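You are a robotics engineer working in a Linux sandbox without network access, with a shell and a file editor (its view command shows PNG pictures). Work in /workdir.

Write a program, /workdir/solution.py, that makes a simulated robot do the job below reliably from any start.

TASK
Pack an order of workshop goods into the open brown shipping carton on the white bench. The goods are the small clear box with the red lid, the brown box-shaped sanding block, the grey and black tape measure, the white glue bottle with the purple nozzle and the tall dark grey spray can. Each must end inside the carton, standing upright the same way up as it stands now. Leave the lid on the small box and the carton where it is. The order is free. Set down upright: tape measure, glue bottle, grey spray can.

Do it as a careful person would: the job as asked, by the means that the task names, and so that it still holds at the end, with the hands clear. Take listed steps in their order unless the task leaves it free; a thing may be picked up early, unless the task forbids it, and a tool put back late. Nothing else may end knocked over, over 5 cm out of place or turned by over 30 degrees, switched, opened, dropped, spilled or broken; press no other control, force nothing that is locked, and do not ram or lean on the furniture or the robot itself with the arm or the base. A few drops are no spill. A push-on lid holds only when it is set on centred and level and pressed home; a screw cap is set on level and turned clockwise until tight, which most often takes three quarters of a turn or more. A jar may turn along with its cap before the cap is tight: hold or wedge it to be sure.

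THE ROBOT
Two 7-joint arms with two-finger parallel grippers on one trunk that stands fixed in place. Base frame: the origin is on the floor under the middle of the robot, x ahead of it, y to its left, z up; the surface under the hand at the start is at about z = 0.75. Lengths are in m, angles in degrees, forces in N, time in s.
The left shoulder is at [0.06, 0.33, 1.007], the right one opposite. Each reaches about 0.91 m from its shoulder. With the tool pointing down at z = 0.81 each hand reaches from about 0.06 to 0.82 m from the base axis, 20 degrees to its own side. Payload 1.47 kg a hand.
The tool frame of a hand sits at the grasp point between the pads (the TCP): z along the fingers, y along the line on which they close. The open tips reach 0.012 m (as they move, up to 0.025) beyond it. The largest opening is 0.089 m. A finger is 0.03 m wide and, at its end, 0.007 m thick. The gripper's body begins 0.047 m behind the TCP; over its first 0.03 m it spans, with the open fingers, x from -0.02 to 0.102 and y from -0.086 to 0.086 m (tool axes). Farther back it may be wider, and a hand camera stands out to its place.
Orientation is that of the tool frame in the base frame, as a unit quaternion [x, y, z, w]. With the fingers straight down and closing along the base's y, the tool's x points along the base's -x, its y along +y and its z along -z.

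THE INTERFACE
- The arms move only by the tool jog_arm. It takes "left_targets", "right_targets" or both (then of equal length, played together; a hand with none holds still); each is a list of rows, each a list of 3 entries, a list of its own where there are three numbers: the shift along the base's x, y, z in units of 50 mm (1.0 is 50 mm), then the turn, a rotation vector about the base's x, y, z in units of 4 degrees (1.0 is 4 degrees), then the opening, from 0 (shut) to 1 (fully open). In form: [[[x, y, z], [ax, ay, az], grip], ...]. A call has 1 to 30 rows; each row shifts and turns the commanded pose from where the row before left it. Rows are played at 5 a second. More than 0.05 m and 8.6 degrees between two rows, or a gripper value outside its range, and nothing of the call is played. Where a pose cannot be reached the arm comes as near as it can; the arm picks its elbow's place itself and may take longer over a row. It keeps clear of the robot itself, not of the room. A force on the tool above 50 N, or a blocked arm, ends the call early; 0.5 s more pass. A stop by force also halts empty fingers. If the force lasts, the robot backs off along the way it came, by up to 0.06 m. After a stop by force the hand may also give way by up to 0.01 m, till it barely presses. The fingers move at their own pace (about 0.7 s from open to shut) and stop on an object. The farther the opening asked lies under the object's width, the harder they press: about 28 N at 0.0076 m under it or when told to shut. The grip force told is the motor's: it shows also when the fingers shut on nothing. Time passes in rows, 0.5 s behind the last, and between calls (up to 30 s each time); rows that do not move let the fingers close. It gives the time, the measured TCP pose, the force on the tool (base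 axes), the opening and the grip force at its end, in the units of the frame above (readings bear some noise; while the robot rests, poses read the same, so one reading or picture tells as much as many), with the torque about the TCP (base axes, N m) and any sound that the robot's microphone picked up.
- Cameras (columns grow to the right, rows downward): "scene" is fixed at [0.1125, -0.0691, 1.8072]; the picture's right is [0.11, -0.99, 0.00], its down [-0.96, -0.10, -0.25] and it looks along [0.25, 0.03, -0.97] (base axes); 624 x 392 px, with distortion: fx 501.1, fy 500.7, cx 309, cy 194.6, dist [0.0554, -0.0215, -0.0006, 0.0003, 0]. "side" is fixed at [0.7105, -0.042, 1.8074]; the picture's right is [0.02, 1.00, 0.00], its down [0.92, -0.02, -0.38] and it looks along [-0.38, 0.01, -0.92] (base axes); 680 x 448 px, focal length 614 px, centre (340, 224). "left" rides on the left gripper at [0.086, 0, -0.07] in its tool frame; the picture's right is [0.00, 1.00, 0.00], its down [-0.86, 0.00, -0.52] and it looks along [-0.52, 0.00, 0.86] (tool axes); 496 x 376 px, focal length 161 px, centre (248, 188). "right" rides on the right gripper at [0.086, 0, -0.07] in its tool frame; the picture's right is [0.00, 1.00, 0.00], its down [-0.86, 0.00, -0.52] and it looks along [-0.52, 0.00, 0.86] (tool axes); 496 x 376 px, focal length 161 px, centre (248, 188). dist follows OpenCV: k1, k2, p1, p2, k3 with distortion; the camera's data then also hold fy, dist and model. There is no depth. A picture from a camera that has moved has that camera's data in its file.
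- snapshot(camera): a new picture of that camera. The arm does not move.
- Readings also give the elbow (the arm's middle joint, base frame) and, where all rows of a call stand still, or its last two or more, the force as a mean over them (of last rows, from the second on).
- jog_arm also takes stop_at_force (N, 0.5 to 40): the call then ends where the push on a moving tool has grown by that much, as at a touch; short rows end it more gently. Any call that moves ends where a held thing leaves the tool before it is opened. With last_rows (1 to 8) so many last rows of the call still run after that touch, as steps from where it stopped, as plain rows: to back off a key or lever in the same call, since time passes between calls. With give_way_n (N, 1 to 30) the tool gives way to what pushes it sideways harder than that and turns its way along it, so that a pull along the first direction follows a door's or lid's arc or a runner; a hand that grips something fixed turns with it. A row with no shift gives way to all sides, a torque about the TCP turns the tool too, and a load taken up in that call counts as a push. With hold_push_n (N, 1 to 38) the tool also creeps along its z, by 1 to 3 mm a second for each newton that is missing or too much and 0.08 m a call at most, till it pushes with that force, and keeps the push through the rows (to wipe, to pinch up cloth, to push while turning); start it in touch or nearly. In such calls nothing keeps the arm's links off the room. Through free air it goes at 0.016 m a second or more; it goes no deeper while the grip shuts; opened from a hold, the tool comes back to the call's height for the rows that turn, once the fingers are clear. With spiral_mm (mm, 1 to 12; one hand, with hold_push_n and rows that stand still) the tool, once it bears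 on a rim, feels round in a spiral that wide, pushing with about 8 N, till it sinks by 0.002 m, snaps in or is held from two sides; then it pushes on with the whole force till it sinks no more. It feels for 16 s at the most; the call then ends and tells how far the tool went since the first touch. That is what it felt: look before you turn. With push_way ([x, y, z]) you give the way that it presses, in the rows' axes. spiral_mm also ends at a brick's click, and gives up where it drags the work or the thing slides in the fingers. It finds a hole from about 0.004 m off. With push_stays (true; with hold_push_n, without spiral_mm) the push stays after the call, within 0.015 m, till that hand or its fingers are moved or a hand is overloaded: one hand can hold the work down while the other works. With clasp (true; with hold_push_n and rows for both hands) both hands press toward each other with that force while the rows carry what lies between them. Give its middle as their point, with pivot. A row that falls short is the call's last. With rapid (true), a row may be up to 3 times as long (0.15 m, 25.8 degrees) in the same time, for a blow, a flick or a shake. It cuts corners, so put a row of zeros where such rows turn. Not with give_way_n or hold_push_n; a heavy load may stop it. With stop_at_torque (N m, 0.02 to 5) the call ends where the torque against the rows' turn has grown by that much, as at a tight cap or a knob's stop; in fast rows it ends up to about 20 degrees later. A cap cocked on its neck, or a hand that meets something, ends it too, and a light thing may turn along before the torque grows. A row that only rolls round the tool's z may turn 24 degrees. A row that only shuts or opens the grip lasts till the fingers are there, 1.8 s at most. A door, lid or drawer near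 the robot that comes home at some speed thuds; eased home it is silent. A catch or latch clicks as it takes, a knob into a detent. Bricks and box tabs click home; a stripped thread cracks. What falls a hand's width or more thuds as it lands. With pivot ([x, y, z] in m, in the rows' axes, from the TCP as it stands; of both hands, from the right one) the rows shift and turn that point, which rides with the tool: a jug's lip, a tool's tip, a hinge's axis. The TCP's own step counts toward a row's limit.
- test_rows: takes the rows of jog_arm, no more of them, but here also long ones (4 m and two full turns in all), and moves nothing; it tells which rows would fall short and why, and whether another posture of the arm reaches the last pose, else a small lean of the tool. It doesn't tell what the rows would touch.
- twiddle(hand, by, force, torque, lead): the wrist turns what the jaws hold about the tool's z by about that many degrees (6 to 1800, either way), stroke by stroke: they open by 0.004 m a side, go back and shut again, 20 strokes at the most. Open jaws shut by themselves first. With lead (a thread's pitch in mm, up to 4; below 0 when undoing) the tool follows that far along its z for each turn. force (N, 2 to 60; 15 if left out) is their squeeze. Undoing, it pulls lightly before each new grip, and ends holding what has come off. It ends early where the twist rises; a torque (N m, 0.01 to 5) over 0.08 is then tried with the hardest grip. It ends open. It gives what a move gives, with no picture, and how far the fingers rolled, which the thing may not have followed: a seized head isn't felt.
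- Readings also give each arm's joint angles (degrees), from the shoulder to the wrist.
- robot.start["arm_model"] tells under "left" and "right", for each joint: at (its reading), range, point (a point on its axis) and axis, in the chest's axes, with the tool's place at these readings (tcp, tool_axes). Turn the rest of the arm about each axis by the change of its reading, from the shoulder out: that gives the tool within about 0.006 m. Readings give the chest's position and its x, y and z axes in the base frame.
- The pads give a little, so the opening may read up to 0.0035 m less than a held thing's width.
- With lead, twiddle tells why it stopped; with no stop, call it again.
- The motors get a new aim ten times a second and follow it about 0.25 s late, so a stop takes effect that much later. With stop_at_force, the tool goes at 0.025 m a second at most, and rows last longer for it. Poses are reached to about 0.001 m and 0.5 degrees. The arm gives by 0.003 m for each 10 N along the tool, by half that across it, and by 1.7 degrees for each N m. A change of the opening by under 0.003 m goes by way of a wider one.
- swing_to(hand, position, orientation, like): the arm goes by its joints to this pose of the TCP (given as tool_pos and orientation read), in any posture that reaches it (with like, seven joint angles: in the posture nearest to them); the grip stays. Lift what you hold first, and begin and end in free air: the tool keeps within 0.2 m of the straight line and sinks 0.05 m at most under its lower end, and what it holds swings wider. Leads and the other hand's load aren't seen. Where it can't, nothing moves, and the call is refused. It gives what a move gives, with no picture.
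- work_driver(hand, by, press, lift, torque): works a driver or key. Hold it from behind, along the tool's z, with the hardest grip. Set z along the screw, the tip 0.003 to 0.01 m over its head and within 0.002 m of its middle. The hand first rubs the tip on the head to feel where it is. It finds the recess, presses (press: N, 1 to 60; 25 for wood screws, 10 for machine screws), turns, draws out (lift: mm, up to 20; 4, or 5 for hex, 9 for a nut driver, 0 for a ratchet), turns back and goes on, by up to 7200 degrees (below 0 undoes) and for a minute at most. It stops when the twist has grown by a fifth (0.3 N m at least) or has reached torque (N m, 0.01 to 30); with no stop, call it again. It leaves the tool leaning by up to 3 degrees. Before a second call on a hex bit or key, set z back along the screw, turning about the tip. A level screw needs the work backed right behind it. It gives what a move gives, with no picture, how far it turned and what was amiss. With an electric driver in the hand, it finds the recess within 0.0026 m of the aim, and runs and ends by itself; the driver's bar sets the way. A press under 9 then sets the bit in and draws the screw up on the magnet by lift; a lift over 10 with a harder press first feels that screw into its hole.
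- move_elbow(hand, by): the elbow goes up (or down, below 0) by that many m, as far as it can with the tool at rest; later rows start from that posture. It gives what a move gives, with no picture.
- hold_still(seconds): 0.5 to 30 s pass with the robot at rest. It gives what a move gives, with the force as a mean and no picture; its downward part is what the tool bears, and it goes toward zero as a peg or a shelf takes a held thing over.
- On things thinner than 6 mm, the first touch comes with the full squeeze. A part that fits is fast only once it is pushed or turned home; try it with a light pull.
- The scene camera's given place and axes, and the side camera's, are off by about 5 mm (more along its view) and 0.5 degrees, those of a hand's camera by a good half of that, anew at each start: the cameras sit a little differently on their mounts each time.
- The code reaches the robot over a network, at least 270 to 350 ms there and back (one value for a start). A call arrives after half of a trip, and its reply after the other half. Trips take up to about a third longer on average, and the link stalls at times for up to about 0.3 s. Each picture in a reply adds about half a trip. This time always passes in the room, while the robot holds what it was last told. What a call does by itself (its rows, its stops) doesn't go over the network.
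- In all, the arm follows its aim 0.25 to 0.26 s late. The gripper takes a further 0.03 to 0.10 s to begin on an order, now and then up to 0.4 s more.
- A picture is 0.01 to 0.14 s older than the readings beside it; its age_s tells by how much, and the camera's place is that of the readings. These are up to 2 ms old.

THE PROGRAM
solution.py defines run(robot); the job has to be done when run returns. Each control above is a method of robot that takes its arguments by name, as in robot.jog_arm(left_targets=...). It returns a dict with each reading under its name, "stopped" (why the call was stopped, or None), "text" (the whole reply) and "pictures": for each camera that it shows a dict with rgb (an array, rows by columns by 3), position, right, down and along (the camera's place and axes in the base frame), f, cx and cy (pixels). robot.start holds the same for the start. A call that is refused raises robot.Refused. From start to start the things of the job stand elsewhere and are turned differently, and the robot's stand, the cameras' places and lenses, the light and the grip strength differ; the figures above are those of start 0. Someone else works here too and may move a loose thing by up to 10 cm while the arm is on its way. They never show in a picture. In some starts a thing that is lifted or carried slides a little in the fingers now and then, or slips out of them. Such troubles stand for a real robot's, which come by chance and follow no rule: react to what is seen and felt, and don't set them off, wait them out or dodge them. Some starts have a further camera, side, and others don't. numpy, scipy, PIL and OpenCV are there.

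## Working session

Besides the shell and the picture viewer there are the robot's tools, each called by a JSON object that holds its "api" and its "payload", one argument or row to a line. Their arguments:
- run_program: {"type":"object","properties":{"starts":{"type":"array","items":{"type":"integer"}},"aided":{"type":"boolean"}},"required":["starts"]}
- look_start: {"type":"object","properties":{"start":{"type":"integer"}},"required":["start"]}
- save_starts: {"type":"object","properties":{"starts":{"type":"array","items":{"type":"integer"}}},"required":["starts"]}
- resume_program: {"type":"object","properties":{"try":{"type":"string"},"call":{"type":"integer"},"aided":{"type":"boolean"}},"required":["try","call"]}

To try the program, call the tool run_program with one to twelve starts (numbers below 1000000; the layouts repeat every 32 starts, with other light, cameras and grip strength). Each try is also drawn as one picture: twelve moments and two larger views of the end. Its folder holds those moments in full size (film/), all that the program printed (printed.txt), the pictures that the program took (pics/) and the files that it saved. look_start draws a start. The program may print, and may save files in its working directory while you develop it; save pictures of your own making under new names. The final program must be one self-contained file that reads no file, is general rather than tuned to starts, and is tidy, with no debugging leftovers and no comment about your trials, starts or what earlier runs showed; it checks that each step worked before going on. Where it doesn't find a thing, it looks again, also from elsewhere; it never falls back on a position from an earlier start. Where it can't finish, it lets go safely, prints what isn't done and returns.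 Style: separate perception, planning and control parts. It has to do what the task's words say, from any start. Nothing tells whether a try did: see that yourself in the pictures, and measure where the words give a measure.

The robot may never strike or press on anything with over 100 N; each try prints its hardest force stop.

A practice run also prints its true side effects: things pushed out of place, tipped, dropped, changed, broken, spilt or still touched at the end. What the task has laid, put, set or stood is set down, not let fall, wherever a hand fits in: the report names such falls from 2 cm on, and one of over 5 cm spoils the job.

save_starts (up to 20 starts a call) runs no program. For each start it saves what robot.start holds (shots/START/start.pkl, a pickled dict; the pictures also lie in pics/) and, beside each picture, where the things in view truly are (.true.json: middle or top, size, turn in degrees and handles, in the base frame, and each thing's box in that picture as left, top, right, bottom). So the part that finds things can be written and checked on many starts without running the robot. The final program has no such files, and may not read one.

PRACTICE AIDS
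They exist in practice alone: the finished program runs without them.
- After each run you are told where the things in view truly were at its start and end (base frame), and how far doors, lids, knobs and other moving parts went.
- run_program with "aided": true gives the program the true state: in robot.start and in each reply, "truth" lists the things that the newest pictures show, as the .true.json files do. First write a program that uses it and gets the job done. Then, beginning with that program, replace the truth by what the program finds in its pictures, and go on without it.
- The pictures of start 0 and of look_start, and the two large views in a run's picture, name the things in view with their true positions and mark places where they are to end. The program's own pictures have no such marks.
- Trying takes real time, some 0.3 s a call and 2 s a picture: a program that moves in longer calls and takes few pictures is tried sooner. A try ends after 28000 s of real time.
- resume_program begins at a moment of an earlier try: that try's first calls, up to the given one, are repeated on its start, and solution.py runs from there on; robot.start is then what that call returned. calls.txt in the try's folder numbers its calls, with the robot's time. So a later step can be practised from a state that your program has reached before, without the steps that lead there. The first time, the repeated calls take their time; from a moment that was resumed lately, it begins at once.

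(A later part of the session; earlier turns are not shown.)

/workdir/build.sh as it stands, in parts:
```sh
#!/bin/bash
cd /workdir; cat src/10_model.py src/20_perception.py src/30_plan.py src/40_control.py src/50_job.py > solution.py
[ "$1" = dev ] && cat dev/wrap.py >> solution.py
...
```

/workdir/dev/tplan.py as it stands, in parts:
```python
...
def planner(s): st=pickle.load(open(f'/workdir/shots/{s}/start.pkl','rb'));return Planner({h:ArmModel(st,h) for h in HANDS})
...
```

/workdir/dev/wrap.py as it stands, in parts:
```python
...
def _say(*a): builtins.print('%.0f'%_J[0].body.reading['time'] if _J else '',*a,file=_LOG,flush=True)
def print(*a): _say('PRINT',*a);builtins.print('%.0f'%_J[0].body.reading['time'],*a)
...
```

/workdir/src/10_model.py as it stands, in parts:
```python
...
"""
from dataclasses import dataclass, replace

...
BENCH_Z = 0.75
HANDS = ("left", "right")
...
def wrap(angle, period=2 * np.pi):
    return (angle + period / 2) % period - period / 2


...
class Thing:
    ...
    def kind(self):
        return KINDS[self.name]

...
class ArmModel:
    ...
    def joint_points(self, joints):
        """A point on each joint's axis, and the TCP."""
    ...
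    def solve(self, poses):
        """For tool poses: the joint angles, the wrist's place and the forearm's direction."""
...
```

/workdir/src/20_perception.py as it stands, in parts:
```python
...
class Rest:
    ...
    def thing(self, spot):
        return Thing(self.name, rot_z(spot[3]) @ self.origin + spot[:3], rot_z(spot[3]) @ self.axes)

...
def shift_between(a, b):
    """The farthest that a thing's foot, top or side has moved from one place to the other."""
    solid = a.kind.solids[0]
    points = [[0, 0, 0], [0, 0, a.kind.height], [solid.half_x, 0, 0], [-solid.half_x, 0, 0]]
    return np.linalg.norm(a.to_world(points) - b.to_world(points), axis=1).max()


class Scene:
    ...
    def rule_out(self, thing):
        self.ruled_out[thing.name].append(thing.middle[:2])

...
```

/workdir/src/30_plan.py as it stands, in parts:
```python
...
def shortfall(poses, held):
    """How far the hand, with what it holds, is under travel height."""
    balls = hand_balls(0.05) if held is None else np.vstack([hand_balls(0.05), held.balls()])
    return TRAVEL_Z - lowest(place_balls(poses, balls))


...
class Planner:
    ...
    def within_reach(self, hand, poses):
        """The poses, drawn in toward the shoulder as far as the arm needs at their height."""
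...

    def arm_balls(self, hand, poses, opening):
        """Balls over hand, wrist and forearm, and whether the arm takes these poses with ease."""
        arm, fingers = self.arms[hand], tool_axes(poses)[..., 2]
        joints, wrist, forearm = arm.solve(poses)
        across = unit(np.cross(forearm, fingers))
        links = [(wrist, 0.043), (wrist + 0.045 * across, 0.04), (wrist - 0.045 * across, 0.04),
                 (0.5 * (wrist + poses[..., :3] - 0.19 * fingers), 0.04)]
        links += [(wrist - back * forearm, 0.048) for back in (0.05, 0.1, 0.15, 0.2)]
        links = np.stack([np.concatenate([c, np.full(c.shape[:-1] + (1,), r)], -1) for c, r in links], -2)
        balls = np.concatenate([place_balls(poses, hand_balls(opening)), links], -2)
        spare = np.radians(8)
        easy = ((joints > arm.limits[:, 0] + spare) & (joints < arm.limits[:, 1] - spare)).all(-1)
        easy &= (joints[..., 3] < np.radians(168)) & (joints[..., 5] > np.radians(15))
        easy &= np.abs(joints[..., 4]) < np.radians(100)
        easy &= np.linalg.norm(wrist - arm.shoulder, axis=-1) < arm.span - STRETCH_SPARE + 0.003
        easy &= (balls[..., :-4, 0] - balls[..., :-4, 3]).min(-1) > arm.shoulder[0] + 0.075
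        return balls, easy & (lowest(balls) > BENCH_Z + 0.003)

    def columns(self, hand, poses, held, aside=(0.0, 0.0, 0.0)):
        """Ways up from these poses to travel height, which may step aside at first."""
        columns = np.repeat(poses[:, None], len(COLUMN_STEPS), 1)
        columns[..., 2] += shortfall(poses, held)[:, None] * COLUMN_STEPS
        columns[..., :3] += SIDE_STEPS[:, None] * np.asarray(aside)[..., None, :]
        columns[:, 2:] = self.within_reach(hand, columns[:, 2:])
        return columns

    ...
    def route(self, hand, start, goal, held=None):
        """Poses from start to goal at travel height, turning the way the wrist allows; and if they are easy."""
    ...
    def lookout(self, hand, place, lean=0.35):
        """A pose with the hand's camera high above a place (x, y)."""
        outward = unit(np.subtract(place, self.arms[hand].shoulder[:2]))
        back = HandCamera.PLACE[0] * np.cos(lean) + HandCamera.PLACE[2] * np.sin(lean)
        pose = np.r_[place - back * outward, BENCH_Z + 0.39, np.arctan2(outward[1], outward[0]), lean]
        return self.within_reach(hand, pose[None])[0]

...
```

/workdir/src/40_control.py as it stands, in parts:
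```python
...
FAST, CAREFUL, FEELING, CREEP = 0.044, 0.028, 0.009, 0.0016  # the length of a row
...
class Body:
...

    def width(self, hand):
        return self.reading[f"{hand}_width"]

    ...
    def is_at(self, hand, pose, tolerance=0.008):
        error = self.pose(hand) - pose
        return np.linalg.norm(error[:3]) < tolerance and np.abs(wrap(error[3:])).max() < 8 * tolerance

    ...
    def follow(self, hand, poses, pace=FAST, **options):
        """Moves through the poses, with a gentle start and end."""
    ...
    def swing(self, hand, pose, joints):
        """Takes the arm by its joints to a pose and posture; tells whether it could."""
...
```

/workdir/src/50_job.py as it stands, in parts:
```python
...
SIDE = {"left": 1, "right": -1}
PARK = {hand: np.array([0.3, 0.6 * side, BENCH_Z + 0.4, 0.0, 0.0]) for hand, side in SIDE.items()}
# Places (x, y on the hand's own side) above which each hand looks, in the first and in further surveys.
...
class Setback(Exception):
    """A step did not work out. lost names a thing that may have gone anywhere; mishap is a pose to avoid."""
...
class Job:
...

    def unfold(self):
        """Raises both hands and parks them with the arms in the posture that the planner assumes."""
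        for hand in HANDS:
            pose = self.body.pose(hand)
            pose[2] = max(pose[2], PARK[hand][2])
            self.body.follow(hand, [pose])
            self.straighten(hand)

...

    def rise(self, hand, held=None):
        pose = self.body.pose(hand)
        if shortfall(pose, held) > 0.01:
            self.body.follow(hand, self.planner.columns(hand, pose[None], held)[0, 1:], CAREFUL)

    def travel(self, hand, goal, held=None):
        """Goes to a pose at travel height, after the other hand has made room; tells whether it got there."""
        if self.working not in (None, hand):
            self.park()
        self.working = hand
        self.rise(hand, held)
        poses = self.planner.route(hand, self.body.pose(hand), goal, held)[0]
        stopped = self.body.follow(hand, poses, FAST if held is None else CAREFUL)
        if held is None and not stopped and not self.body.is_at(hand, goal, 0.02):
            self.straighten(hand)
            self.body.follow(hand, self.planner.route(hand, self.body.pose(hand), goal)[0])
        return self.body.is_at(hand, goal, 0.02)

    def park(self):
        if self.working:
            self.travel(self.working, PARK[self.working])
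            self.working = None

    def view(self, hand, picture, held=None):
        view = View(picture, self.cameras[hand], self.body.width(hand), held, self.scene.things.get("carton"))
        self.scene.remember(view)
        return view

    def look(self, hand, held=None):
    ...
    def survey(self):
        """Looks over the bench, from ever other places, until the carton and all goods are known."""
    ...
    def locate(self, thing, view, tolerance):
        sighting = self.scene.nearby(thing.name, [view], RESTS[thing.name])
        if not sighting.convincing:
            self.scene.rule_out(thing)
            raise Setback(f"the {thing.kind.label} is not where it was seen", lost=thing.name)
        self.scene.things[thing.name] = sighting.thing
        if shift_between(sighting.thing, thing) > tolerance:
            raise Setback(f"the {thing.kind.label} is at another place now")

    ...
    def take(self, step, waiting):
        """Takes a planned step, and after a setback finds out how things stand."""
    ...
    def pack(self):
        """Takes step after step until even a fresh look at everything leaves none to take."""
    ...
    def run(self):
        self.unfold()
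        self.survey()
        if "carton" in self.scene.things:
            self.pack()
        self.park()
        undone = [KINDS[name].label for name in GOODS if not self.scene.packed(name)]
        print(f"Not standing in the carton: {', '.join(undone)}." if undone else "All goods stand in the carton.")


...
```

```bash
cd /workdir; cat src/20_perception.py | tail -n +301; cat dev/wrap.py; cat dev/lib2.py
```

```text
    """Spots (x, y, z, yaw) at all places (x, y) and yaws."""
    feet = np.c_[places, np.broadcast_to(height, len(places))]
    return np.c_[np.repeat(feet, len(yaws), 0), np.tile(yaws, len(feet))]


def on_surface(places, yaws, carton):
    """Spots on the bench or on the carton's floor."""
    return level_spots(places, BENCH_Z + CARTON_FLOOR * lies_in(carton, np.c_[places, 0 * places[:, 0]]), yaws)


def centred(measure, spot, step, turn):
    """The middle of the peak of measure(spots) at the spot."""
    spots = spot + np.insert(grid([-2] * 3, [2] * 3, 1) * [step, step, turn], 2, 0, axis=1)
    values = measure(spots)
    return np.average(spots, axis=0, weights=np.exp((values - values.max()) / 0.015))


def settle(rest, views, spots, carton):
    """The best fit near any of the spots."""
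    turns = rest.period > 0
    for slack, keep in ((0.006, 5), (0.003, 3), (0.002, 1)):
        spots, values = climb(lambda s: rest.match(views, s, carton, slack)[0], spots, 0.6 * slack, 15 * slack * turns, 5)
        spots = distinct(spots, values, keep, 0.006, 0.2)
    spot = centred(lambda s: rest.match(views, s, carton, 0.0025)[0], spots[0], 0.0017, 0.035 * turns)
    return Sighting(rest.thing(spot), values.max(), rest.match(views, spot[None], carton, 0.002)[1][0])


def search(rest, views, carton, area=WORK_AREA, ruled_out=()):
    """The best fit of a thing that rests in this way anywhere in the area."""
    places = grid(*area, 0.012)
    for place in ruled_out:
        places = places[np.linalg.norm(places - place, axis=1) > 0.04]
    spots = on_surface(places, np.arange(0, max(rest.period, 0.1), np.pi / 8), carton)
    spots = spots[np.argsort(-rest.votes(views, spots, carton))[:1200]]
    spots = distinct(spots, rest.match(views, spots, carton, 0.009)[0], 12, 0.02, 0.7)
    return settle(rest, views, spots, carton)


def rectangle(half_x, half_y, z, count=12):
    """Points along a level rectangle's sides, and the outward directions there."""
    share = (np.arange(count) + 0.5) / count * 2 - 1
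    sides = [(np.c_[np.full(count, s), share], (s, 0, 0)) for s in (1, -1)]
    sides += [(np.c_[share, np.full(count, s)], (0, s, 0)) for s in (1, -1)]
    return (np.vstack([np.c_[p * [half_x, half_y], np.full(count, z)] for p, _ in sides]),
            np.repeat([n for _, n in sides], count, 0))


def carton_bulk(views, spots):
    """How much of the carton's inside looks like cardboard, less how much around it does."""
    walls = KINDS["carton"].solids[0]
    inside = np.vstack([rectangle(walls.half_x - 0.015, walls.half_y - 0.015, z, 4)[0] for z in (0.01, walls.top)])
    around = np.vstack([rectangle(walls.half_x + 0.05, walls.half_y + 0.05, z, 4)[0] for z in (0, walls.top)])
    score = 0
    for points, sign in ((put(inside, spots), 1), (put(around, spots), -0.5)):
        total, weight = 0, 0
        for view in views:
            pixels = view.project(points)[0]
            seen = sample(view.clear, pixels)
            total, weight = total + (seen * sample(view.shares["brown"], pixels)).sum(1), weight + seen.sum(1)
        score = score + sign * total / (weight + 8)
    return score


def carton_rim(views, spots, slack):
    """From 0 to 1, how well the rim lies on edges with cardboard on their inner side; and its cover."""
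    walls = KINDS["carton"].solids[0]
    points, outward = rectangle(walls.half_x + 0.0035, walls.half_y + 0.0035, walls.top, 16)
    inner, outer = (put(points + way * (0.0035 + slack) * outward, spots) for way in (-1, 1))
    middle = put(points, spots)
    total, weight = 0, 0
    for view in views:
        a, b, c = (view.project(p)[0] for p in (inner, middle, outer))
        seen = sample(view.clear, a) * sample(view.clear, c) / len(points)
        value = (view.edge(a, b) + view.edge(b, c)) / 2 * (0.3 + 0.7 * sample(view.shares["brown"], a))
        total, weight = total + (seen * value).sum(1), weight + seen.sum(1)
    return total / (weight + 0.15), weight


def settle_carton(views, spot, leeway):
    """The best fit of the carton's rim within leeway of the spot."""
    offsets = grid([-leeway] * 3, [leeway] * 3, 0.005)
    spots = spot + np.insert(offsets * [1, 1, 5], 2, 0, axis=1)
    spots = distinct(spots, carton_rim(views, spots, 0.005)[0], 6, 0.008, 0.05)
    for slack in (0.004, 0.002):
        spots, values = climb(lambda s: carton_rim(views, s, slack)[0], spots, 0.4 * slack, 2 * slack, 6)
    best = centred(lambda s: carton_rim(views, s, 0.003)[0], spots[values.argmax()], 0.0015, 0.008)
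    return Sighting(standing("carton", *best), values.max(), carton_rim(views, best[None], 0.002)[1][0])


def search_carton(views):
    """Fits of the carton's rim wherever the views show much cardboard."""
    places, yaws = grid(*WORK_AREA, 0.025), np.arange(0, np.pi, np.pi / 15)
    spots = level_spots(places, BENCH_Z, yaws)
    seeds = distinct(spots, carton_bulk(views, spots), 12, 0.07, 0.5)
    seeds = climb(lambda s: carton_bulk(views, s), seeds, 0.008, 0.05, 6)[0]
    return [settle_carton(views, seed, 0.035) for seed in seeds]


def rest_of(thing):
    return max(RESTS[thing.name], key=lambda rest: rest.axes[2] @ thing.axes[2])


def aligned(thing, earlier):
    """The thing with its own axes turned, as far as its symmetry allows, to those it had earlier."""
    rest = rest_of(thing)
    if rest is not rest_of(earlier):
        return thing
    spot, yaw = rest.spot(thing), rest.spot(earlier)[3]
    spot[3] = yaw + (wrap(spot[3] - yaw, rest.period) if rest.period else 0)
    return rest.thing(spot)


def shift_between(a, b):
    """The farthest that a thing's foot, top or side has moved from one place to the other."""
    solid = a.kind.solids[0]
    points = [[0, 0, 0], [0, 0, a.kind.height], [solid.half_x, 0, 0], [-solid.half_x, 0, 0]]
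    return np.linalg.norm(a.to_world(points) - b.to_world(points), axis=1).max()


class Scene:
    """Where the carton and the goods are, by the latest pictures."""

    def __init__(self):
        self.things = {}
        self.ruled_out = {name: [] for name in GOODS}
        self.recent_views = []

    @property
    def carton(self):
        return self.things["carton"]

    def packed(self, name):
        thing = self.things.get(name)
        return thing is not None and thing.upright and lies_in(self.carton, thing.origin)

    def remember(self, view):
        self.recent_views = self.recent_views[-15:] + [view]

    def find_carton(self, views):
        found = search_carton(views)
        if "carton" in self.things:
            found.append(settle_carton(views, np.r_[self.carton.origin, self.carton.yaw], 0.035))
        bulks = carton_bulk(views, np.array([np.r_[s.thing.origin, s.thing.yaw] for s in found]))
        best = found[np.argmax(0.3 * bulks + [s.quality for s in found])]
        if best.convincing:
            self.things["carton"] = best.thing

    def track_carton(self, view):
        """Notes if the carton is plainly seen somewhat off its known place."""
        sighting = settle_carton([view], np.r_[self.carton.origin, self.carton.yaw], 0.03)
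        if sighting.convincing and sighting.cover > 0.4 and shift_between(sighting.thing, self.carton) > 0.012:
            self.things["carton"] = sighting.thing

    def in_place(self, name, views):
        """How well the views show the thing just where it is thought to be."""
        rest = rest_of(self.things[name])
        quality, cover = rest.match(views, rest.spot(self.things[name])[None], self.carton, 0.003)
        return Sighting(self.things[name], quality[0], cover[0])

    def refit(self, name, views):
        """The best fit right by the thing's last place."""
        rest = rest_of(self.things[name])
        sighting = settle(rest, views, rest.spot(self.things[name])[None], self.carton)
        return replace(sighting, thing=aligned(sighting.thing, self.things[name]))

    def nearby(self, name, views, rests):
        """The best fit within a hand's span of the thing's last place; a tie goes to that place."""
        last = self.things[name]
        area = np.clip(last.middle[:2] + [[-0.13], [0.13]], *WORK_AREA)
        here = self.refit(name, views)
        best = max((search(rest, views, self.carton, area) for rest in rests), key=lambda s: s.quality)
        margin = 0.01 if rest_of(best.thing) is rest_of(last) and not last.upright else 0.08
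        if best.convincing and best.quality > here.quality + margin:
            return replace(best, thing=aligned(best.thing, last))
        return here

    def has_moved(self, name, view):
        """Whether a view from the gripping pose shows the thing elsewhere than expected, or not at all."""
        sighting = self.refit(name, [view])
        return not sighting.plausible or shift_between(sighting.thing, self.things[name]) > 0.011

    def find(self, name, views):
        """Searches the whole work area for a thing; forgets it if it is not seen."""
        found = [search(rest, views, self.carton, WORK_AREA, self.ruled_out[name]) for rest in RESTS[name]]
        best = max(found, key=lambda s: s.quality)
        self.things.pop(name, None)
        if best.quality > 0.85 * CONVINCING[name]:
            self.things[name] = best.thing

    def review(self, views):
        """Confirms each of the goods that the views cover well, and searches for the others."""
        for name in GOODS:
            if name in self.things:
                if self.in_place(name, views).cover < 1.2:
                    continue
                sighting = self.nearby(name, views, RESTS[name])
                if sighting.convincing or (sighting.plausible and self.packed(name)):
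                    self.note(sighting.thing)
                    continue
            self.find(name, views)

    def note(self, thing, tolerance=0.014):
        """Takes over a new place of a thing unless it merely confirms the known one."""
        if shift_between(thing, self.things[thing.name]) > tolerance:
            self.things[thing.name] = thing

    def rule_out(self, thing):
        self.ruled_out[thing.name].append(thing.middle[:2])

    def watch(self, but, view):
        """Notes if any of the goods but one is plainly seen at another place than the known one."""
        for name in self.things.keys() - {but, "carton"}:
            here = self.in_place(name, [view])
            if here.cover > 0.6 and not here.convincing:
                sighting = self.nearby(name, [view], [rest_of(here.thing)])
                if sighting.quality > CONVINCING[name] + 0.1 and sighting.cover > 0.6:
                    self.note(sighting.thing, 0.02)

    def open_places(self):
        """Places (x, y, z, radius) before the robot, each with how far round it there is nothing but bench top.

        The known things do not count: the bench goes on under them.
        """
        points = grid((0.21, -0.42, BENCH_Z), (0.63, 0.46, BENCH_Z), 0.01)
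        bare = np.max([thing.distance(points) < 0.02 for thing in self.things.values()], axis=0)
        for view in self.recent_views:
            pixels = view.project(points)[0]
            share = view.shares["bench"] + view.shares["shade"] + view.shares["white"]
            bare |= view.sees(points, pixels, self.carton) * sample(share, pixels) > 0.6
        bare = cv2.medianBlur(np.uint8(bare.reshape(len(np.unique(points[:, 1])), -1)), 3)
        radii = 0.01 * cv2.distanceTransform(np.pad(bare, 1), cv2.DIST_L2, 5)[1:-1, 1:-1]
        places = np.dstack([points.reshape(*bare.shape, 3), radii])[::2, ::2].reshape(-1, 4)
        return places[(places[:, 3] > 0.04) & (places[:, 0] < 0.56)]

# ---------------- development wrapper ----------------
import pickle,time,builtins,traceback,sys as _sys
_LOG=open('log.txt','w');np.set_printoptions(precision=3,suppress=True,linewidth=200)
_NM={'peg box':'box','sanding block':'block','tape measure':'tape','glue bottle':'glue','grey primer can':'can','carton':'carton'}
_N=[0];_MAX=230;_T={};_L=[];_J=[]
def _stack(n=3):
    f=_sys._getframe(2);o=[]
    while f and len(o)<n:
        if f.f_code.co_name not in('picture','look','play','follow','feel','<lambda>','w','<listcomp>','jog_arm','snapshot'): o.append(f.f_code.co_name)
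        f=f.f_back
    return '<'.join(o)
def _say(*a): builtins.print('%.0f'%_J[0].body.reading['time'] if _J else '',*a,file=_LOG,flush=True)
def print(*a): _say('PRINT',*a);builtins.print('%.0f'%_J[0].body.reading['time'],*a)
def _th(t):
    s='%s(%.3f,%.3f,%.0f%s)'%(t.name,*t.middle[:2],np.degrees(t.yaw),'' if t.upright else ',lying')
    if t.name in _T:
        u=_T[t.name];c=np.array(u.get('centre',u.get('top')));e=(t.middle-c)[:2]*1000
        s+='[e %.0f,%.0f,%.0f%s]'%(*e,0 if t.name=='can' else np.degrees(wrap(t.yaw-np.radians(u['yaw']),np.pi)),' tilt%.0f'%u['tilt'] if u.get('tilt',0)>3 else '')
    return s
class _Proxy:
    def __init__(s,r): s.r=r;s.start=r.start;s.Refused=r.Refused;s.take(r.start)
    def take(s,o):
        for t in o.get('truth') or []:
            if t['name'] in _NM: _T[_NM[t['name']]]=t
    def __getattr__(s,k):
        f=getattr(s.r,k)
        def g(**kw):
            _N[0]+=1
            if _N[0]>_MAX: raise RuntimeError('call limit')
            o=f(**kw);s.take(o)
            if k=='snapshot':
                c=kw['camera'];p=dict(o['pictures'][c]);p['rgb']=cv2.imencode('.png',p['rgb'])[1]
                _L.append(dict(cam=c,tag=_stack(),pic=p,truth=o.get('truth'),reading={a:b for a,b in _J[0].body.reading.items() if a not in('pictures','truth','text')},things={n:(t.origin,t.axes) for n,t in _J[0].scene.things.items()},held=None))
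                _say('  pic',len(_L)-1,c,_stack())
            else:
                h=kw.get('hand') or('left' if 'left_targets' in kw else 'right')
                p=tool_pose(np.array(o[h+'_tool_pos']),Rotation.from_quat(o[h+'_orientation']).as_matrix())
                _say('   ',k[:3],h[0],_stack(2),p[:3],np.degrees(p[3:]).round(),'w',o[h+'_width'],'F',o[h+'_force'],(o['stopped'] or '')[:70],*[str(o[a])[:80] for a in o if 'reach' in a or 'sound' in a])
            return o
        return g
def _patch(cls,name,show):
    f=getattr(cls,name)
    def w(self,*a,**k):
        t0=time.process_time();o=f(self,*a,**k);m=show(self,a,o)
        if m: _say(' ',name,m,'cpu %.1f'%(time.process_time()-t0))
        return o
    setattr(cls,name,w)
def _si(s): return _th(s.thing)+' q%.2f c%.1f'%(s.quality,s.cover)
def _mv(m): return '%s %s room %.0f lean %.0f pose %s'%(m.hand,_th(m.thing),m.room*1000,np.degrees(m.grip.lean),m.loaded[0])
def _held(s,a,o):
    if len(a)>2 and a[2] is not None: _L[-1]['held']=(a[2].name,a[2].origin,a[2].axes)
_patch(Job,'view',_held)
_patch(Scene,'nearby',lambda s,a,o:_si(o))
_patch(Scene,'refit',lambda s,a,o:_si(o))
_patch(Scene,'has_moved',lambda s,a,o:str(o)+' '+_si(s.in_place(a[0],[a[1]])))
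_patch(Scene,'find',lambda s,a,o:_si(s.in_place(a[0],a[1])) if a[0] in s.things else a[0]+' not found')
_patch(Scene,'find_carton',lambda s,a,o:_th(s.carton) if 'carton' in s.things else 'none')
_patch(Scene,'track_carton',lambda s,a,o:_th(s.carton))
_patch(Planner,'next_step',lambda s,a,o:'none' if not o else 'SLIDE %s %s %s %s'%(o.hand,_th(o.thing),o.first[0],o.last[0]) if isinstance(o,Slide) else ' -> '.join(_mv(m) for m in o))
def run(robot):
    job=Job(_Proxy(robot));_J.append(job)
    try: job.run()
    except Exception: print(traceback.format_exc()[-900:])
    finally:
        _say('END',*[_th(t) for t in job.scene.things.values()])
        pickle.dump(dict(log=_L,start={k:v for k,v in robot.start.items() if k!='pictures'}),open('log2.pkl','wb'))
import time,sys,pickle,glob
for f in('src/10_model','src/20_perception','src/30_plan','dev/data'): exec(open(f'/workdir/{f}.py').read())
np.set_printoptions(precision=3,suppress=True,linewidth=200)
NM={'peg box':'box','sanding block':'block','tape measure':'tape','glue bottle':'glue','grey primer can':'can','carton':'carton'}
def tru(tr): return {NM[t['name']]:t for t in tr or [] if t['name'] in NM}
class Run:
    def __init__(s,d,limit=120):
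        d=glob.glob('/workdir/runs/'+d)[0];s.name=d.split('/')[-1];D=pickle.load(open(d+'/log2.pkl','rb'));s.L=D['log'][:limit];s.start=D['start'];T=tru(s.start.get('truth'))
        for e in s.L:
            T=dict(T);T.update(tru(e['truth']));e['T']=T
        s.C={}
        for h in HANDS:
            I=[i for i,e in enumerate(s.L) if e['cam']==h and e['tag'].startswith('look_over')][:2]
            if I: s.C[h]=HandCamera([s.pic(i) for i in I])
    def pic(s,i): p=dict(s.L[i]['pic']);p['rgb']=cv2.imdecode(p['rgb'],1);return p
    def view(s,i):
        e=s.L[i];return View(s.pic(i),s.C[e['cam']],e['reading'][e['cam']+'_width'],Thing(*e['held']) if e['held'] else None,s.things(i).get('carton'))
    def things(s,i): return {n:Thing(n,*v) for n,v in s.L[i]['things'].items()}
    def true(s,i,n):
        t=s.L[i]['T'][n];c=t.get('centre',t.get('top'))
        return standing(n,c[0],c[1],0.75 if n=='carton' else c[2]-KINDS[n].height/2+(0.004 if n=='box' else 0),np.radians(t['yaw']))
    def err(s,i,th):
        t=s.L[i]['T'][th.name];c=np.array(t.get('centre',t.get('top')))
        return '(%.0f,%.0f,%.0f°)'%(*((th.middle-c)[:2]*1000),0 if th.name=='can' else np.degrees(wrap(th.yaw-np.radians(t['yaw']),np.pi)))
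def draw(v,things,col=(0,255,0),im=None):
    if im is None: im=v.picture['rgb'].copy();im[v.clear<.5]//=2
    for t in things:
        P=[t.to_world(c) for _,c in t.kind.parts] or [t.to_world(ring(.1645,.1245,0,.22))]
        for p in P: cv2.polylines(im,[cv2.convexHull((v.project(p)[0]*8).round().astype(np.int32))],True,col,1,cv2.LINE_AA,3)
    return im
```

```bash
cd /workdir; cp -r src tmp/src_015; python3 - <<'EOF'
import re
p='src/50_job.py';s=open(p).read()
a=s.index('    def unfold(self):');b=s.index('    def park(self):')
s=s[:a]+'''    def rise(self, hand, held=None):
        pose = self.body.pose(hand)
        if shortfall(pose, held) > 0.01:
            self.body.follow(hand, self.planner.columns(hand, pose[None], held)[0, 1:], CAREFUL)

    def swing_over(self, hand, goal):
        """Takes the empty hand high above the goal, with the arm in the posture that the planner assumes."""
        here = self.body.pose(hand)
        if here[2] < SWING_Z - 0.02:
            self.body.follow(hand, [self.planner.raised(hand, here, SWING_Z)])
        poses = (self.planner.raised(hand, goal, SWING_Z + more) for more in (0, 0.06, 0.12))
        return any(self.body.swing(hand, pose, self.planner.arms[hand].solve(pose)[0]) for pose in poses)

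    def travel(self, hand, goal, held=None):
        """Goes to a pose at travel height, after the other hand has made room; tells whether it got there."""
        if self.working not in (None, hand):
            self.park()
        self.working = hand
        self.rise(hand, held)
        if held is None and self.swing_over(hand, goal):
            self.body.follow(hand, [goal])
        else:
            self.body.follow(hand, self.planner.route(hand, self.body.pose(hand), goal, held)[0], CAREFUL)
            if self.planner.arms[hand].elbow_error(self.body.joints(hand), self.body.pose(hand)) > 0.08:
                self.body.raise_elbow(hand)
        return self.body.is_at(hand, goal, 0.02)

'''+s[b:]
s=s.replace('''        self.unfold()
        self.survey()''','''        for hand in HANDS:
            self.park(hand)
        self.survey()''')
s=s.replace('''            self.park()
        self.working = hand''','''            self.park(self.working)
        self.working = hand''')
s=s.replace('''    def park(self):
        if self.working:
            self.travel(self.working, PARK[self.working])
            self.working = None
''','''    def park(self, hand):
        self.travel(hand, PARK[hand])
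        self.working = None
''')
s=s.replace('''            self.pack()
        self.park()''','''            self.pack()
        self.park(self.working)''')
s=s.replace('''PARK = {hand: np.array([0.3, 0.6 * side, BENCH_Z + 0.4, 0.0, 0.0])''','''SWING_Z = BENCH_Z + 0.39
PARK = {hand: np.array([0.3, 0.6 * side, SWING_Z, 0.0, 0.0])''')
s=s.replace('''        if not sighting.convincing:
            self.scene.rule_out(thing)''','''        shift = shift_between(sighting.thing, thing)
        if not (sighting.plausible if shift < 0.012 else sighting.convincing):
            self.scene.rule_out(thing)''')
s=s.replace('''        if shift_between(sighting.thing, thing) > tolerance:
            raise Setback(f"the {thing.kind.label} is at another''','''        if shift > tolerance:
            raise Setback(f"the {thing.kind.label} is at another''')
open(p,'w').write(s)

p='src/30_plan.py';s=open(p).read()
s=s.replace('''    def arm_balls(self, hand''','''    def raised(self, hand, pose, height):
        return self.within_reach(hand, np.r_[pose[:2], max(pose[2], height), pose[3:]][None])[0]

    def arm_balls(self, hand''')
s=s.replace('''        pose = np.r_[place - back * outward, BENCH_Z + 0.39, np.arctan2(outward[1], outward[0]), lean]
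        return self.within_reach(hand, pose[None])[0]''','''        pose = np.r_[place - back * outward, BENCH_Z, np.arctan2(outward[1], outward[0]), lean]
        return self.raised(hand, pose, BENCH_Z + 0.39)''')
open(p,'w').write(s)

p='src/10_model.py';s=open(p).read()
s=s.rstrip('\n')+'''

    def elbow_error(self, joints, pose):
        """How far the elbow is, at these joint angles, from where this model has it at the pose."""
        return np.linalg.norm(self.joint_points(joints)[3] - self.joint_points(self.solve(pose)[0])[3])
'''
open(p,'w').write(s)

p='src/40_control.py';s=open(p).read()
s=s.replace('''    def width(self, hand):''','''    def joints(self, hand):
        return np.radians(self.reading[f"{hand}_joint angles"])

    def width(self, hand):''')
s=s.rstrip('\n')+'''

    def raise_elbow(self, hand):
        with suppress(self.robot.Refused):
            self.reading = self.robot.move_elbow(hand=hand, by=0.3)
'''
open(p,'w').write(s)
p='src/10_model.py';s=open(p).read()
s=s.replace('from dataclasses import','from contextlib import suppress\nfrom dataclasses import')
open(p,'w').write(s)

p='dev/wrap.py';s=open(p).read()
s=s.replace("'F',o[h+'_force'],","'F',o[h+'_force'],'elb %.0f'%(100*_J[0].planner.arms[h].elbow_error(np.radians(o[h+'_joint angles']),p)),")
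s=s.replace("            o=f(**kw);s.take(o)","""            try: o=f(**kw)
            except s.Refused as e: _say('REFUSED',k,str(e)[:200]);raise
            s.take(o)""")
open(p,'w').write(s)
EOF
grep -n "elbow\|REFUSED" dev/wrap.py | head; ls runs; cat runs/012_start9/printed.txt | head -30; sed -n 1,60p runs/015_start20/log.txt
```

```text
32:            except s.Refused as e: _say('REFUSED',k,str(e)[:200]);raise
41:                _say('   ',k[:3],h[0],_stack(2),p[:3],np.degrees(p[3:]).round(),'w',o[h+'_width'],'F',o[h+'_force'],'elb %.0f'%(100*_J[0].planner.arms[h].elbow_error(np.radians(o[h+'_joint angles']),p)),(o['stopped'] or '')[:70],*[str(o[a])[:80] for a in o if 'reach' in a or 'sound' in a])
003_start0
004_start27
005_start28
006_start28
007_start28
008_start31
009_start31
010_start0
011_start0
012_start1
012_start11
012_start16
012_start17
012_start22
012_start28
012_start5
012_start9
013_start0
013_start1
013_start16
013_start22
014_start0
014_start11
014_start17
014_start28
014_start5
014_start9
015_start11
015_start20
015_start21
015_start24
015_start25
015_start26
015_start3
015_start4
0     jog l unfold<run [0.383 0.074 1.15 ] [180.   0.] w 0.089 F [-0.5, 0.1, -0.3] 
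2     swi l swing<straighten [0.299 0.6   1.15 ] [ 0. -0.] w 0.089 F [0.4, 0.0, 0.4] 
4     jog r unfold<run [ 0.469 -0.33   1.151] [180.  -0.] w 0.0888 F [0.0, 0.9, 0.1] 
6     swi r swing<straighten [ 0.3  -0.6   1.15] [-0.  0.] w 0.0888 F [-0.3, -0.4, 0.8] 
11     jog l travel<look_over [0.363 0.303 1.142] [-5. 20.] w 0.089 F [1.0, 0.2, -0.3] 
14   pic 0 left look_over<survey<run
14     jog l travel<look_over [0.549 0.077 1.138] [-27.  20.] w 0.089 F [-0.6, 0.2, -0.3] 
18   pic 1 left look_over<survey<run
18     jog l travel<park [0.301 0.601 1.151] [-0. -0.] w 0.089 F [0.5, 0.3, -0.2] 
23     jog r travel<look_over [ 0.366 -0.305  1.14 ] [ 5. 20.] w 0.0888 F [-0.4, -0.6, -0.4] 
25   pic 2 right look_over<survey<run
25     jog r travel<look_over [ 0.547 -0.075  1.14 ] [27. 20.] w 0.0888 F [0.5, 0.2, -0.4] 
28   pic 3 right look_over<survey<run
28   find_carton carton(0.720,-0.253,10)[e 0,1,1] cpu 3.9
28     jog r travel<look_over [ 0.734 -0.22   1.141] [ 9. 20.] w 0.0888 F [0.2, 0.4, 0.4] 
36   pic 4 right look_over<look_into_carton<survey
36     jog r travel<look_over [ 0.594 -0.3    1.139] [ 3. 20.] w 0.0888 F [-0.7, 0.4, 0.3] 
38   pic 5 right look_over<look_into_carton<survey
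38   find_carton carton(0.721,-0.254,9)[e 1,-0,0] cpu 2.3
38   find box(0.352,-0.338,90)[e 2,2,-0] q0.59 c5.0 cpu 1.3
38   find block(0.478,0.027,165)[e 1,-0,-0] q0.66 c5.0 cpu 1.2
38   find tape(0.478,0.115,176)[e 0,1,-4] q0.47 c6.0 cpu 2.9
38   find glue(0.465,0.178,177)[e -0,-1,5] q0.48 c4.7 cpu 7.6
38   find can(0.459,0.301,0)[e 1,0,0] q0.61 c3.2 cpu 4.8
38   next_step right box(0.352,-0.338,90)[e 2,2,-0] room 25 lean 0 pose [ 0.352 -0.25   0.81  -1.578  0.   ] -> right box(0.779,-0.294,174)[e 429,46,84] room 10 lean 0 pose [ 0.686 -0.285  0.816  6.187  0.   ] cpu 8.6
38     jog r travel<hover [ 0.351 -0.251  1.064] [-90.  -0.] w 0.0888 F [0.4, -1.0, 0.4] 
72   pic 6 right hover<close_on<transfer
72   refit can(0.460,0.306,0)[e 2,5,0] q0.14 c0.8 cpu 0.0
72   nearby can(0.460,0.306,0)[e 2,5,0] q0.14 c0.8 cpu 0.1
72   refit tape(0.474,0.113,170)[e -4,-1,-10] q0.28 c1.0 cpu 0.0
72   nearby tape(0.461,0.157,105)[e -17,43,-75] q0.47 c1.0 cpu 0.1
72   refit box(0.350,-0.340,91)[e -0,-0,1] q0.59 c1.0 cpu 0.0
72   nearby box(0.350,-0.340,91)[e -0,-0,1] q0.59 c1.0 cpu 0.2
72     jog r reach_down<close_on [ 0.349 -0.251  0.888] [-89.   0.] w 0.0888 F [0.4, 0.6, 0.3] 
81   pic 7 right close_on<transfer<take
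81   refit box(0.349,-0.341,91)[e -1,-1,1] q0.72 c0.7 cpu 0.0
81   nearby box(0.349,-0.341,91)[e -1,-1,1] q0.72 c0.7 cpu 0.2
81   refit box(0.349,-0.341,91)[e -1,-1,1] q0.67 c1.7 cpu 0.0
81     jog r reach_down<close_on [ 0.348 -0.253  0.811] [-89.   0.] w 0.0888 F [-0.2, -0.3, 0.7] 
86   pic 8 right close_on<transfer<take
86   refit box(0.349,-0.344,89)[e -1,-4,-1] q0.73 c0.5 cpu 0.0
86   has_moved False box(0.349,-0.341,91)[e -1,-1,1] q0.74 c0.5 cpu 0.0
86     jog r set_opening<close_on [ 0.348 -0.253  0.812] [-89.   0.] w 0.0499 F [-0.2, 0.2, -0.1] 
88     jog r transfer<take [ 0.347 -0.254  1.065] [-89.  -0.] w 0.0499 F [-0.3, -0.2, -1.1] 
92     jog r travel<set_down [ 0.687 -0.283  1.062] [-6.  0.] w 0.0499 F [0.2, -0.6, -0.5] 
97   pic 9 right check_place<set_down<transfer
97   track_carton carton(0.721,-0.254,9)[e 1,-0,0] cpu 0.1
97   refit tape(0.480,0.111,-160)[e 2,-3,20] q0.39 c0.9 cpu 0.0
97   nearby tape(0.478,0.152,111)[e 0,38,-69] q0.49 c1.0 cpu 0.1
97     jog r touch_down<lower [ 0.685 -0.285  0.838] [-6. -0.] w 0.0499 F [0.9, 1.1, -1.1] 
108     jog r touch_down<lower [ 0.686 -0.286  0.818] [-6.  0.] w 0.0499 F [0.9, -0.4, 0.7] stopped in row 17 (right hand): the force on the tool changed by as mu
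112     jog r set_opening<transfer [ 0.685 -0.286  0.817] [-6. -0.] w 0.0652 F [0.1, -0.7, -0.6] 
113     jog r back_up<transfer [ 0.686 -0.285  1.066] [-6.  0.] w 0.0652 F [0.6, 0.4, 0.2] 
116   pic 10 right transfer<take<pack
116   refit box(0.780,-0.295,174)[e 1,1,0] q0.54 c1.0 cpu 0.0
116   next_step right block(0.478,0.027,165)[e 1,-0,-0] room 24 lean 15 pose [0.502 0.02  0.777 2.67  0.262] -> right block(0.625,-0.220,144)[e 148,-247,-21] room 14 lean 15 pose [ 0.645 -0.235  0.783  2.522  0.262] cpu 3.1
116     jog r travel<hover [0.502 0.02  1.032] [153.  15.] w 0.089 F [-0.3, 0.4, 0.9] 
126   pic 11 right hover<close_on<transfer
126   refit block(0.475,0.027,165)[e -2,0,0] q0.70 c1.0 cpu 0.0
126   nearby block(0.475,0.027,165)[e -2,0,0] q0.70 c1.0 cpu 0.1
```

```bash
cd /workdir; grep -n -B3 "slipped" runs/01[2345]*/log.txt runs/012*/printed.txt | cut -c1-260 | head -60; grep -n -h "left the\|leaves\|no longer" runs/*/calls.txt | cut -c1-250 | head
```

```text
runs/014_start17/log.txt-95-176   has_moved False tape(0.372,-0.068,147)[e -1,1,2] q0.79 c1.0 cpu 0.1
runs/014_start17/log.txt-96-176     jog r set_opening<close_on [ 0.371 -0.067  0.798] [147.  30.] w 0.0321 F [-0.7, 0.0, 2.2] 
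runs/014_start17/log.txt-97-178     jog r transfer<pack [ 0.373 -0.068  1.053] [147.  30.] w 0.0 F [0.3, 0.2, 0.5] 
runs/014_start17/log.txt:98:182 PRINT Looking again: the tape measure slipped out of the fingers.
--
runs/014_start17/log.txt-160-272     jog r set_opening<close_on [0.466 0.359 0.904] [60. 30.] w 0.0292 F [0.0, 1.0, -0.1] 
runs/014_start17/log.txt-161-274     jog r transfer<pack [0.463 0.353 1.034] [60. 30.] w 0.0 F [0.5, 0.3, 2.2] stopped in row 7 (right hand): the held thing left the tool; the comma
runs/014_start17/log.txt-162-277     jog r back_up<check_hold [0.429 0.3   1.153] [60. 29.] w 0.0 F [0.1, -0.4, -0.8] 
runs/014_start17/log.txt:163:279 PRINT Looking again: the glue bottle slipped out of the fingers.
--
runs/015_start25/log.txt-221-470     jog r set_opening<close_on [0.441 0.336 0.905] [111.  30.] w 0.0291 F [0.8, -0.2, 0.0] 
runs/015_start25/log.txt-222-473     jog r transfer<take [0.402 0.285 1.118] [111.  30.] w 0.0001 F [-0.3, -0.9, 3.3] stopped in row 11 (right hand): the held thing left the tool; the comm
runs/015_start25/log.txt-223-476     jog r back_up<check_hold [0.385 0.265 1.156] [111.  30.] w 0.0001 F [0.6, 0.3, -0.8] 
runs/015_start25/log.txt:224:478 PRINT Looking again: the glue bottle slipped out of the fingers.
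```

```bash
cd /workdir; python3 - <<'EOF'
p='dev/wrap.py';s=open(p).read()
s=s.replace("            try: o=f(**kw)\n","            if k=='jog_arm' and _INJ: _inject(kw)\n            try: o=f(**kw)\n")
s=s.replace("class _Proxy:",'''_INJ={};_PLAN=None
def _inject(kw):
    f=_sys._getframe(2);names=[];held=None
    while f:
        names.append(f.f_code.co_name)
        if f.f_code.co_name=='transfer': held=f.f_locals.get('held')
        f=f.f_back
    if held is None or held.name not in _INJ: return
    phase,share=_INJ[held.name];key=[a for a in kw if a.endswith('_targets')][0];rows=kw[key]
    if rows[0][2]!=0 or len(rows)<8: return
    if names[2]!={'lift':'transfer','carry':'travel'}[phase]: return
    k=min(int(share*len(rows)),len(rows)-5);g=min((_J[0].body.width(key[:-8])+0.012)/0.089,1)
    for r in rows[k:k+2]: r[2]=g
    _say('INJECT',held.name,phase,share,k,len(rows));del _INJ[held.name]
class _Proxy:''')
s=s.replace("    job=Job(_Proxy(robot));_J.append(job)\n",'''    job=Job(_Proxy(robot));_J.append(job)
    if _PLAN:
        rng=np.random.default_rng(int(abs(sum(robot.start['left_tool_pos']))*1e4)+_PLAN['seed'])
        for n in rng.choice(_PLAN['names'],_PLAN['count'],replace=False): _INJ[str(n)]=(str(rng.choice(_PLAN['phases'])),round(rng.uniform(.15,.7),2))
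        print('inject',_INJ)
''')
s=s.replace("_MAX=230","_MAX=330")
open(p,'w').write(s)
EOF
cat > build.sh <<'EOF'
#!/bin/bash
cd /workdir; cat src/10_model.py src/20_perception.py src/30_plan.py src/40_control.py src/50_job.py > solution.py
[ "$1" = dev ] && cat dev/wrap.py >> solution.py
[ -n "$2" ] && echo "_PLAN=$2" >> solution.py
python3 -m py_compile solution.py && echo built $1 $2
EOF
./build.sh dev "dict(seed=0,names=['tape','glue','can','block','box'],count=2,phases=['lift','lift','carry'])"
```

```text
built dev dict(seed=0,names=['tape','glue','can','block','box'],count=2,phases=['lift','lift','carry'])
```

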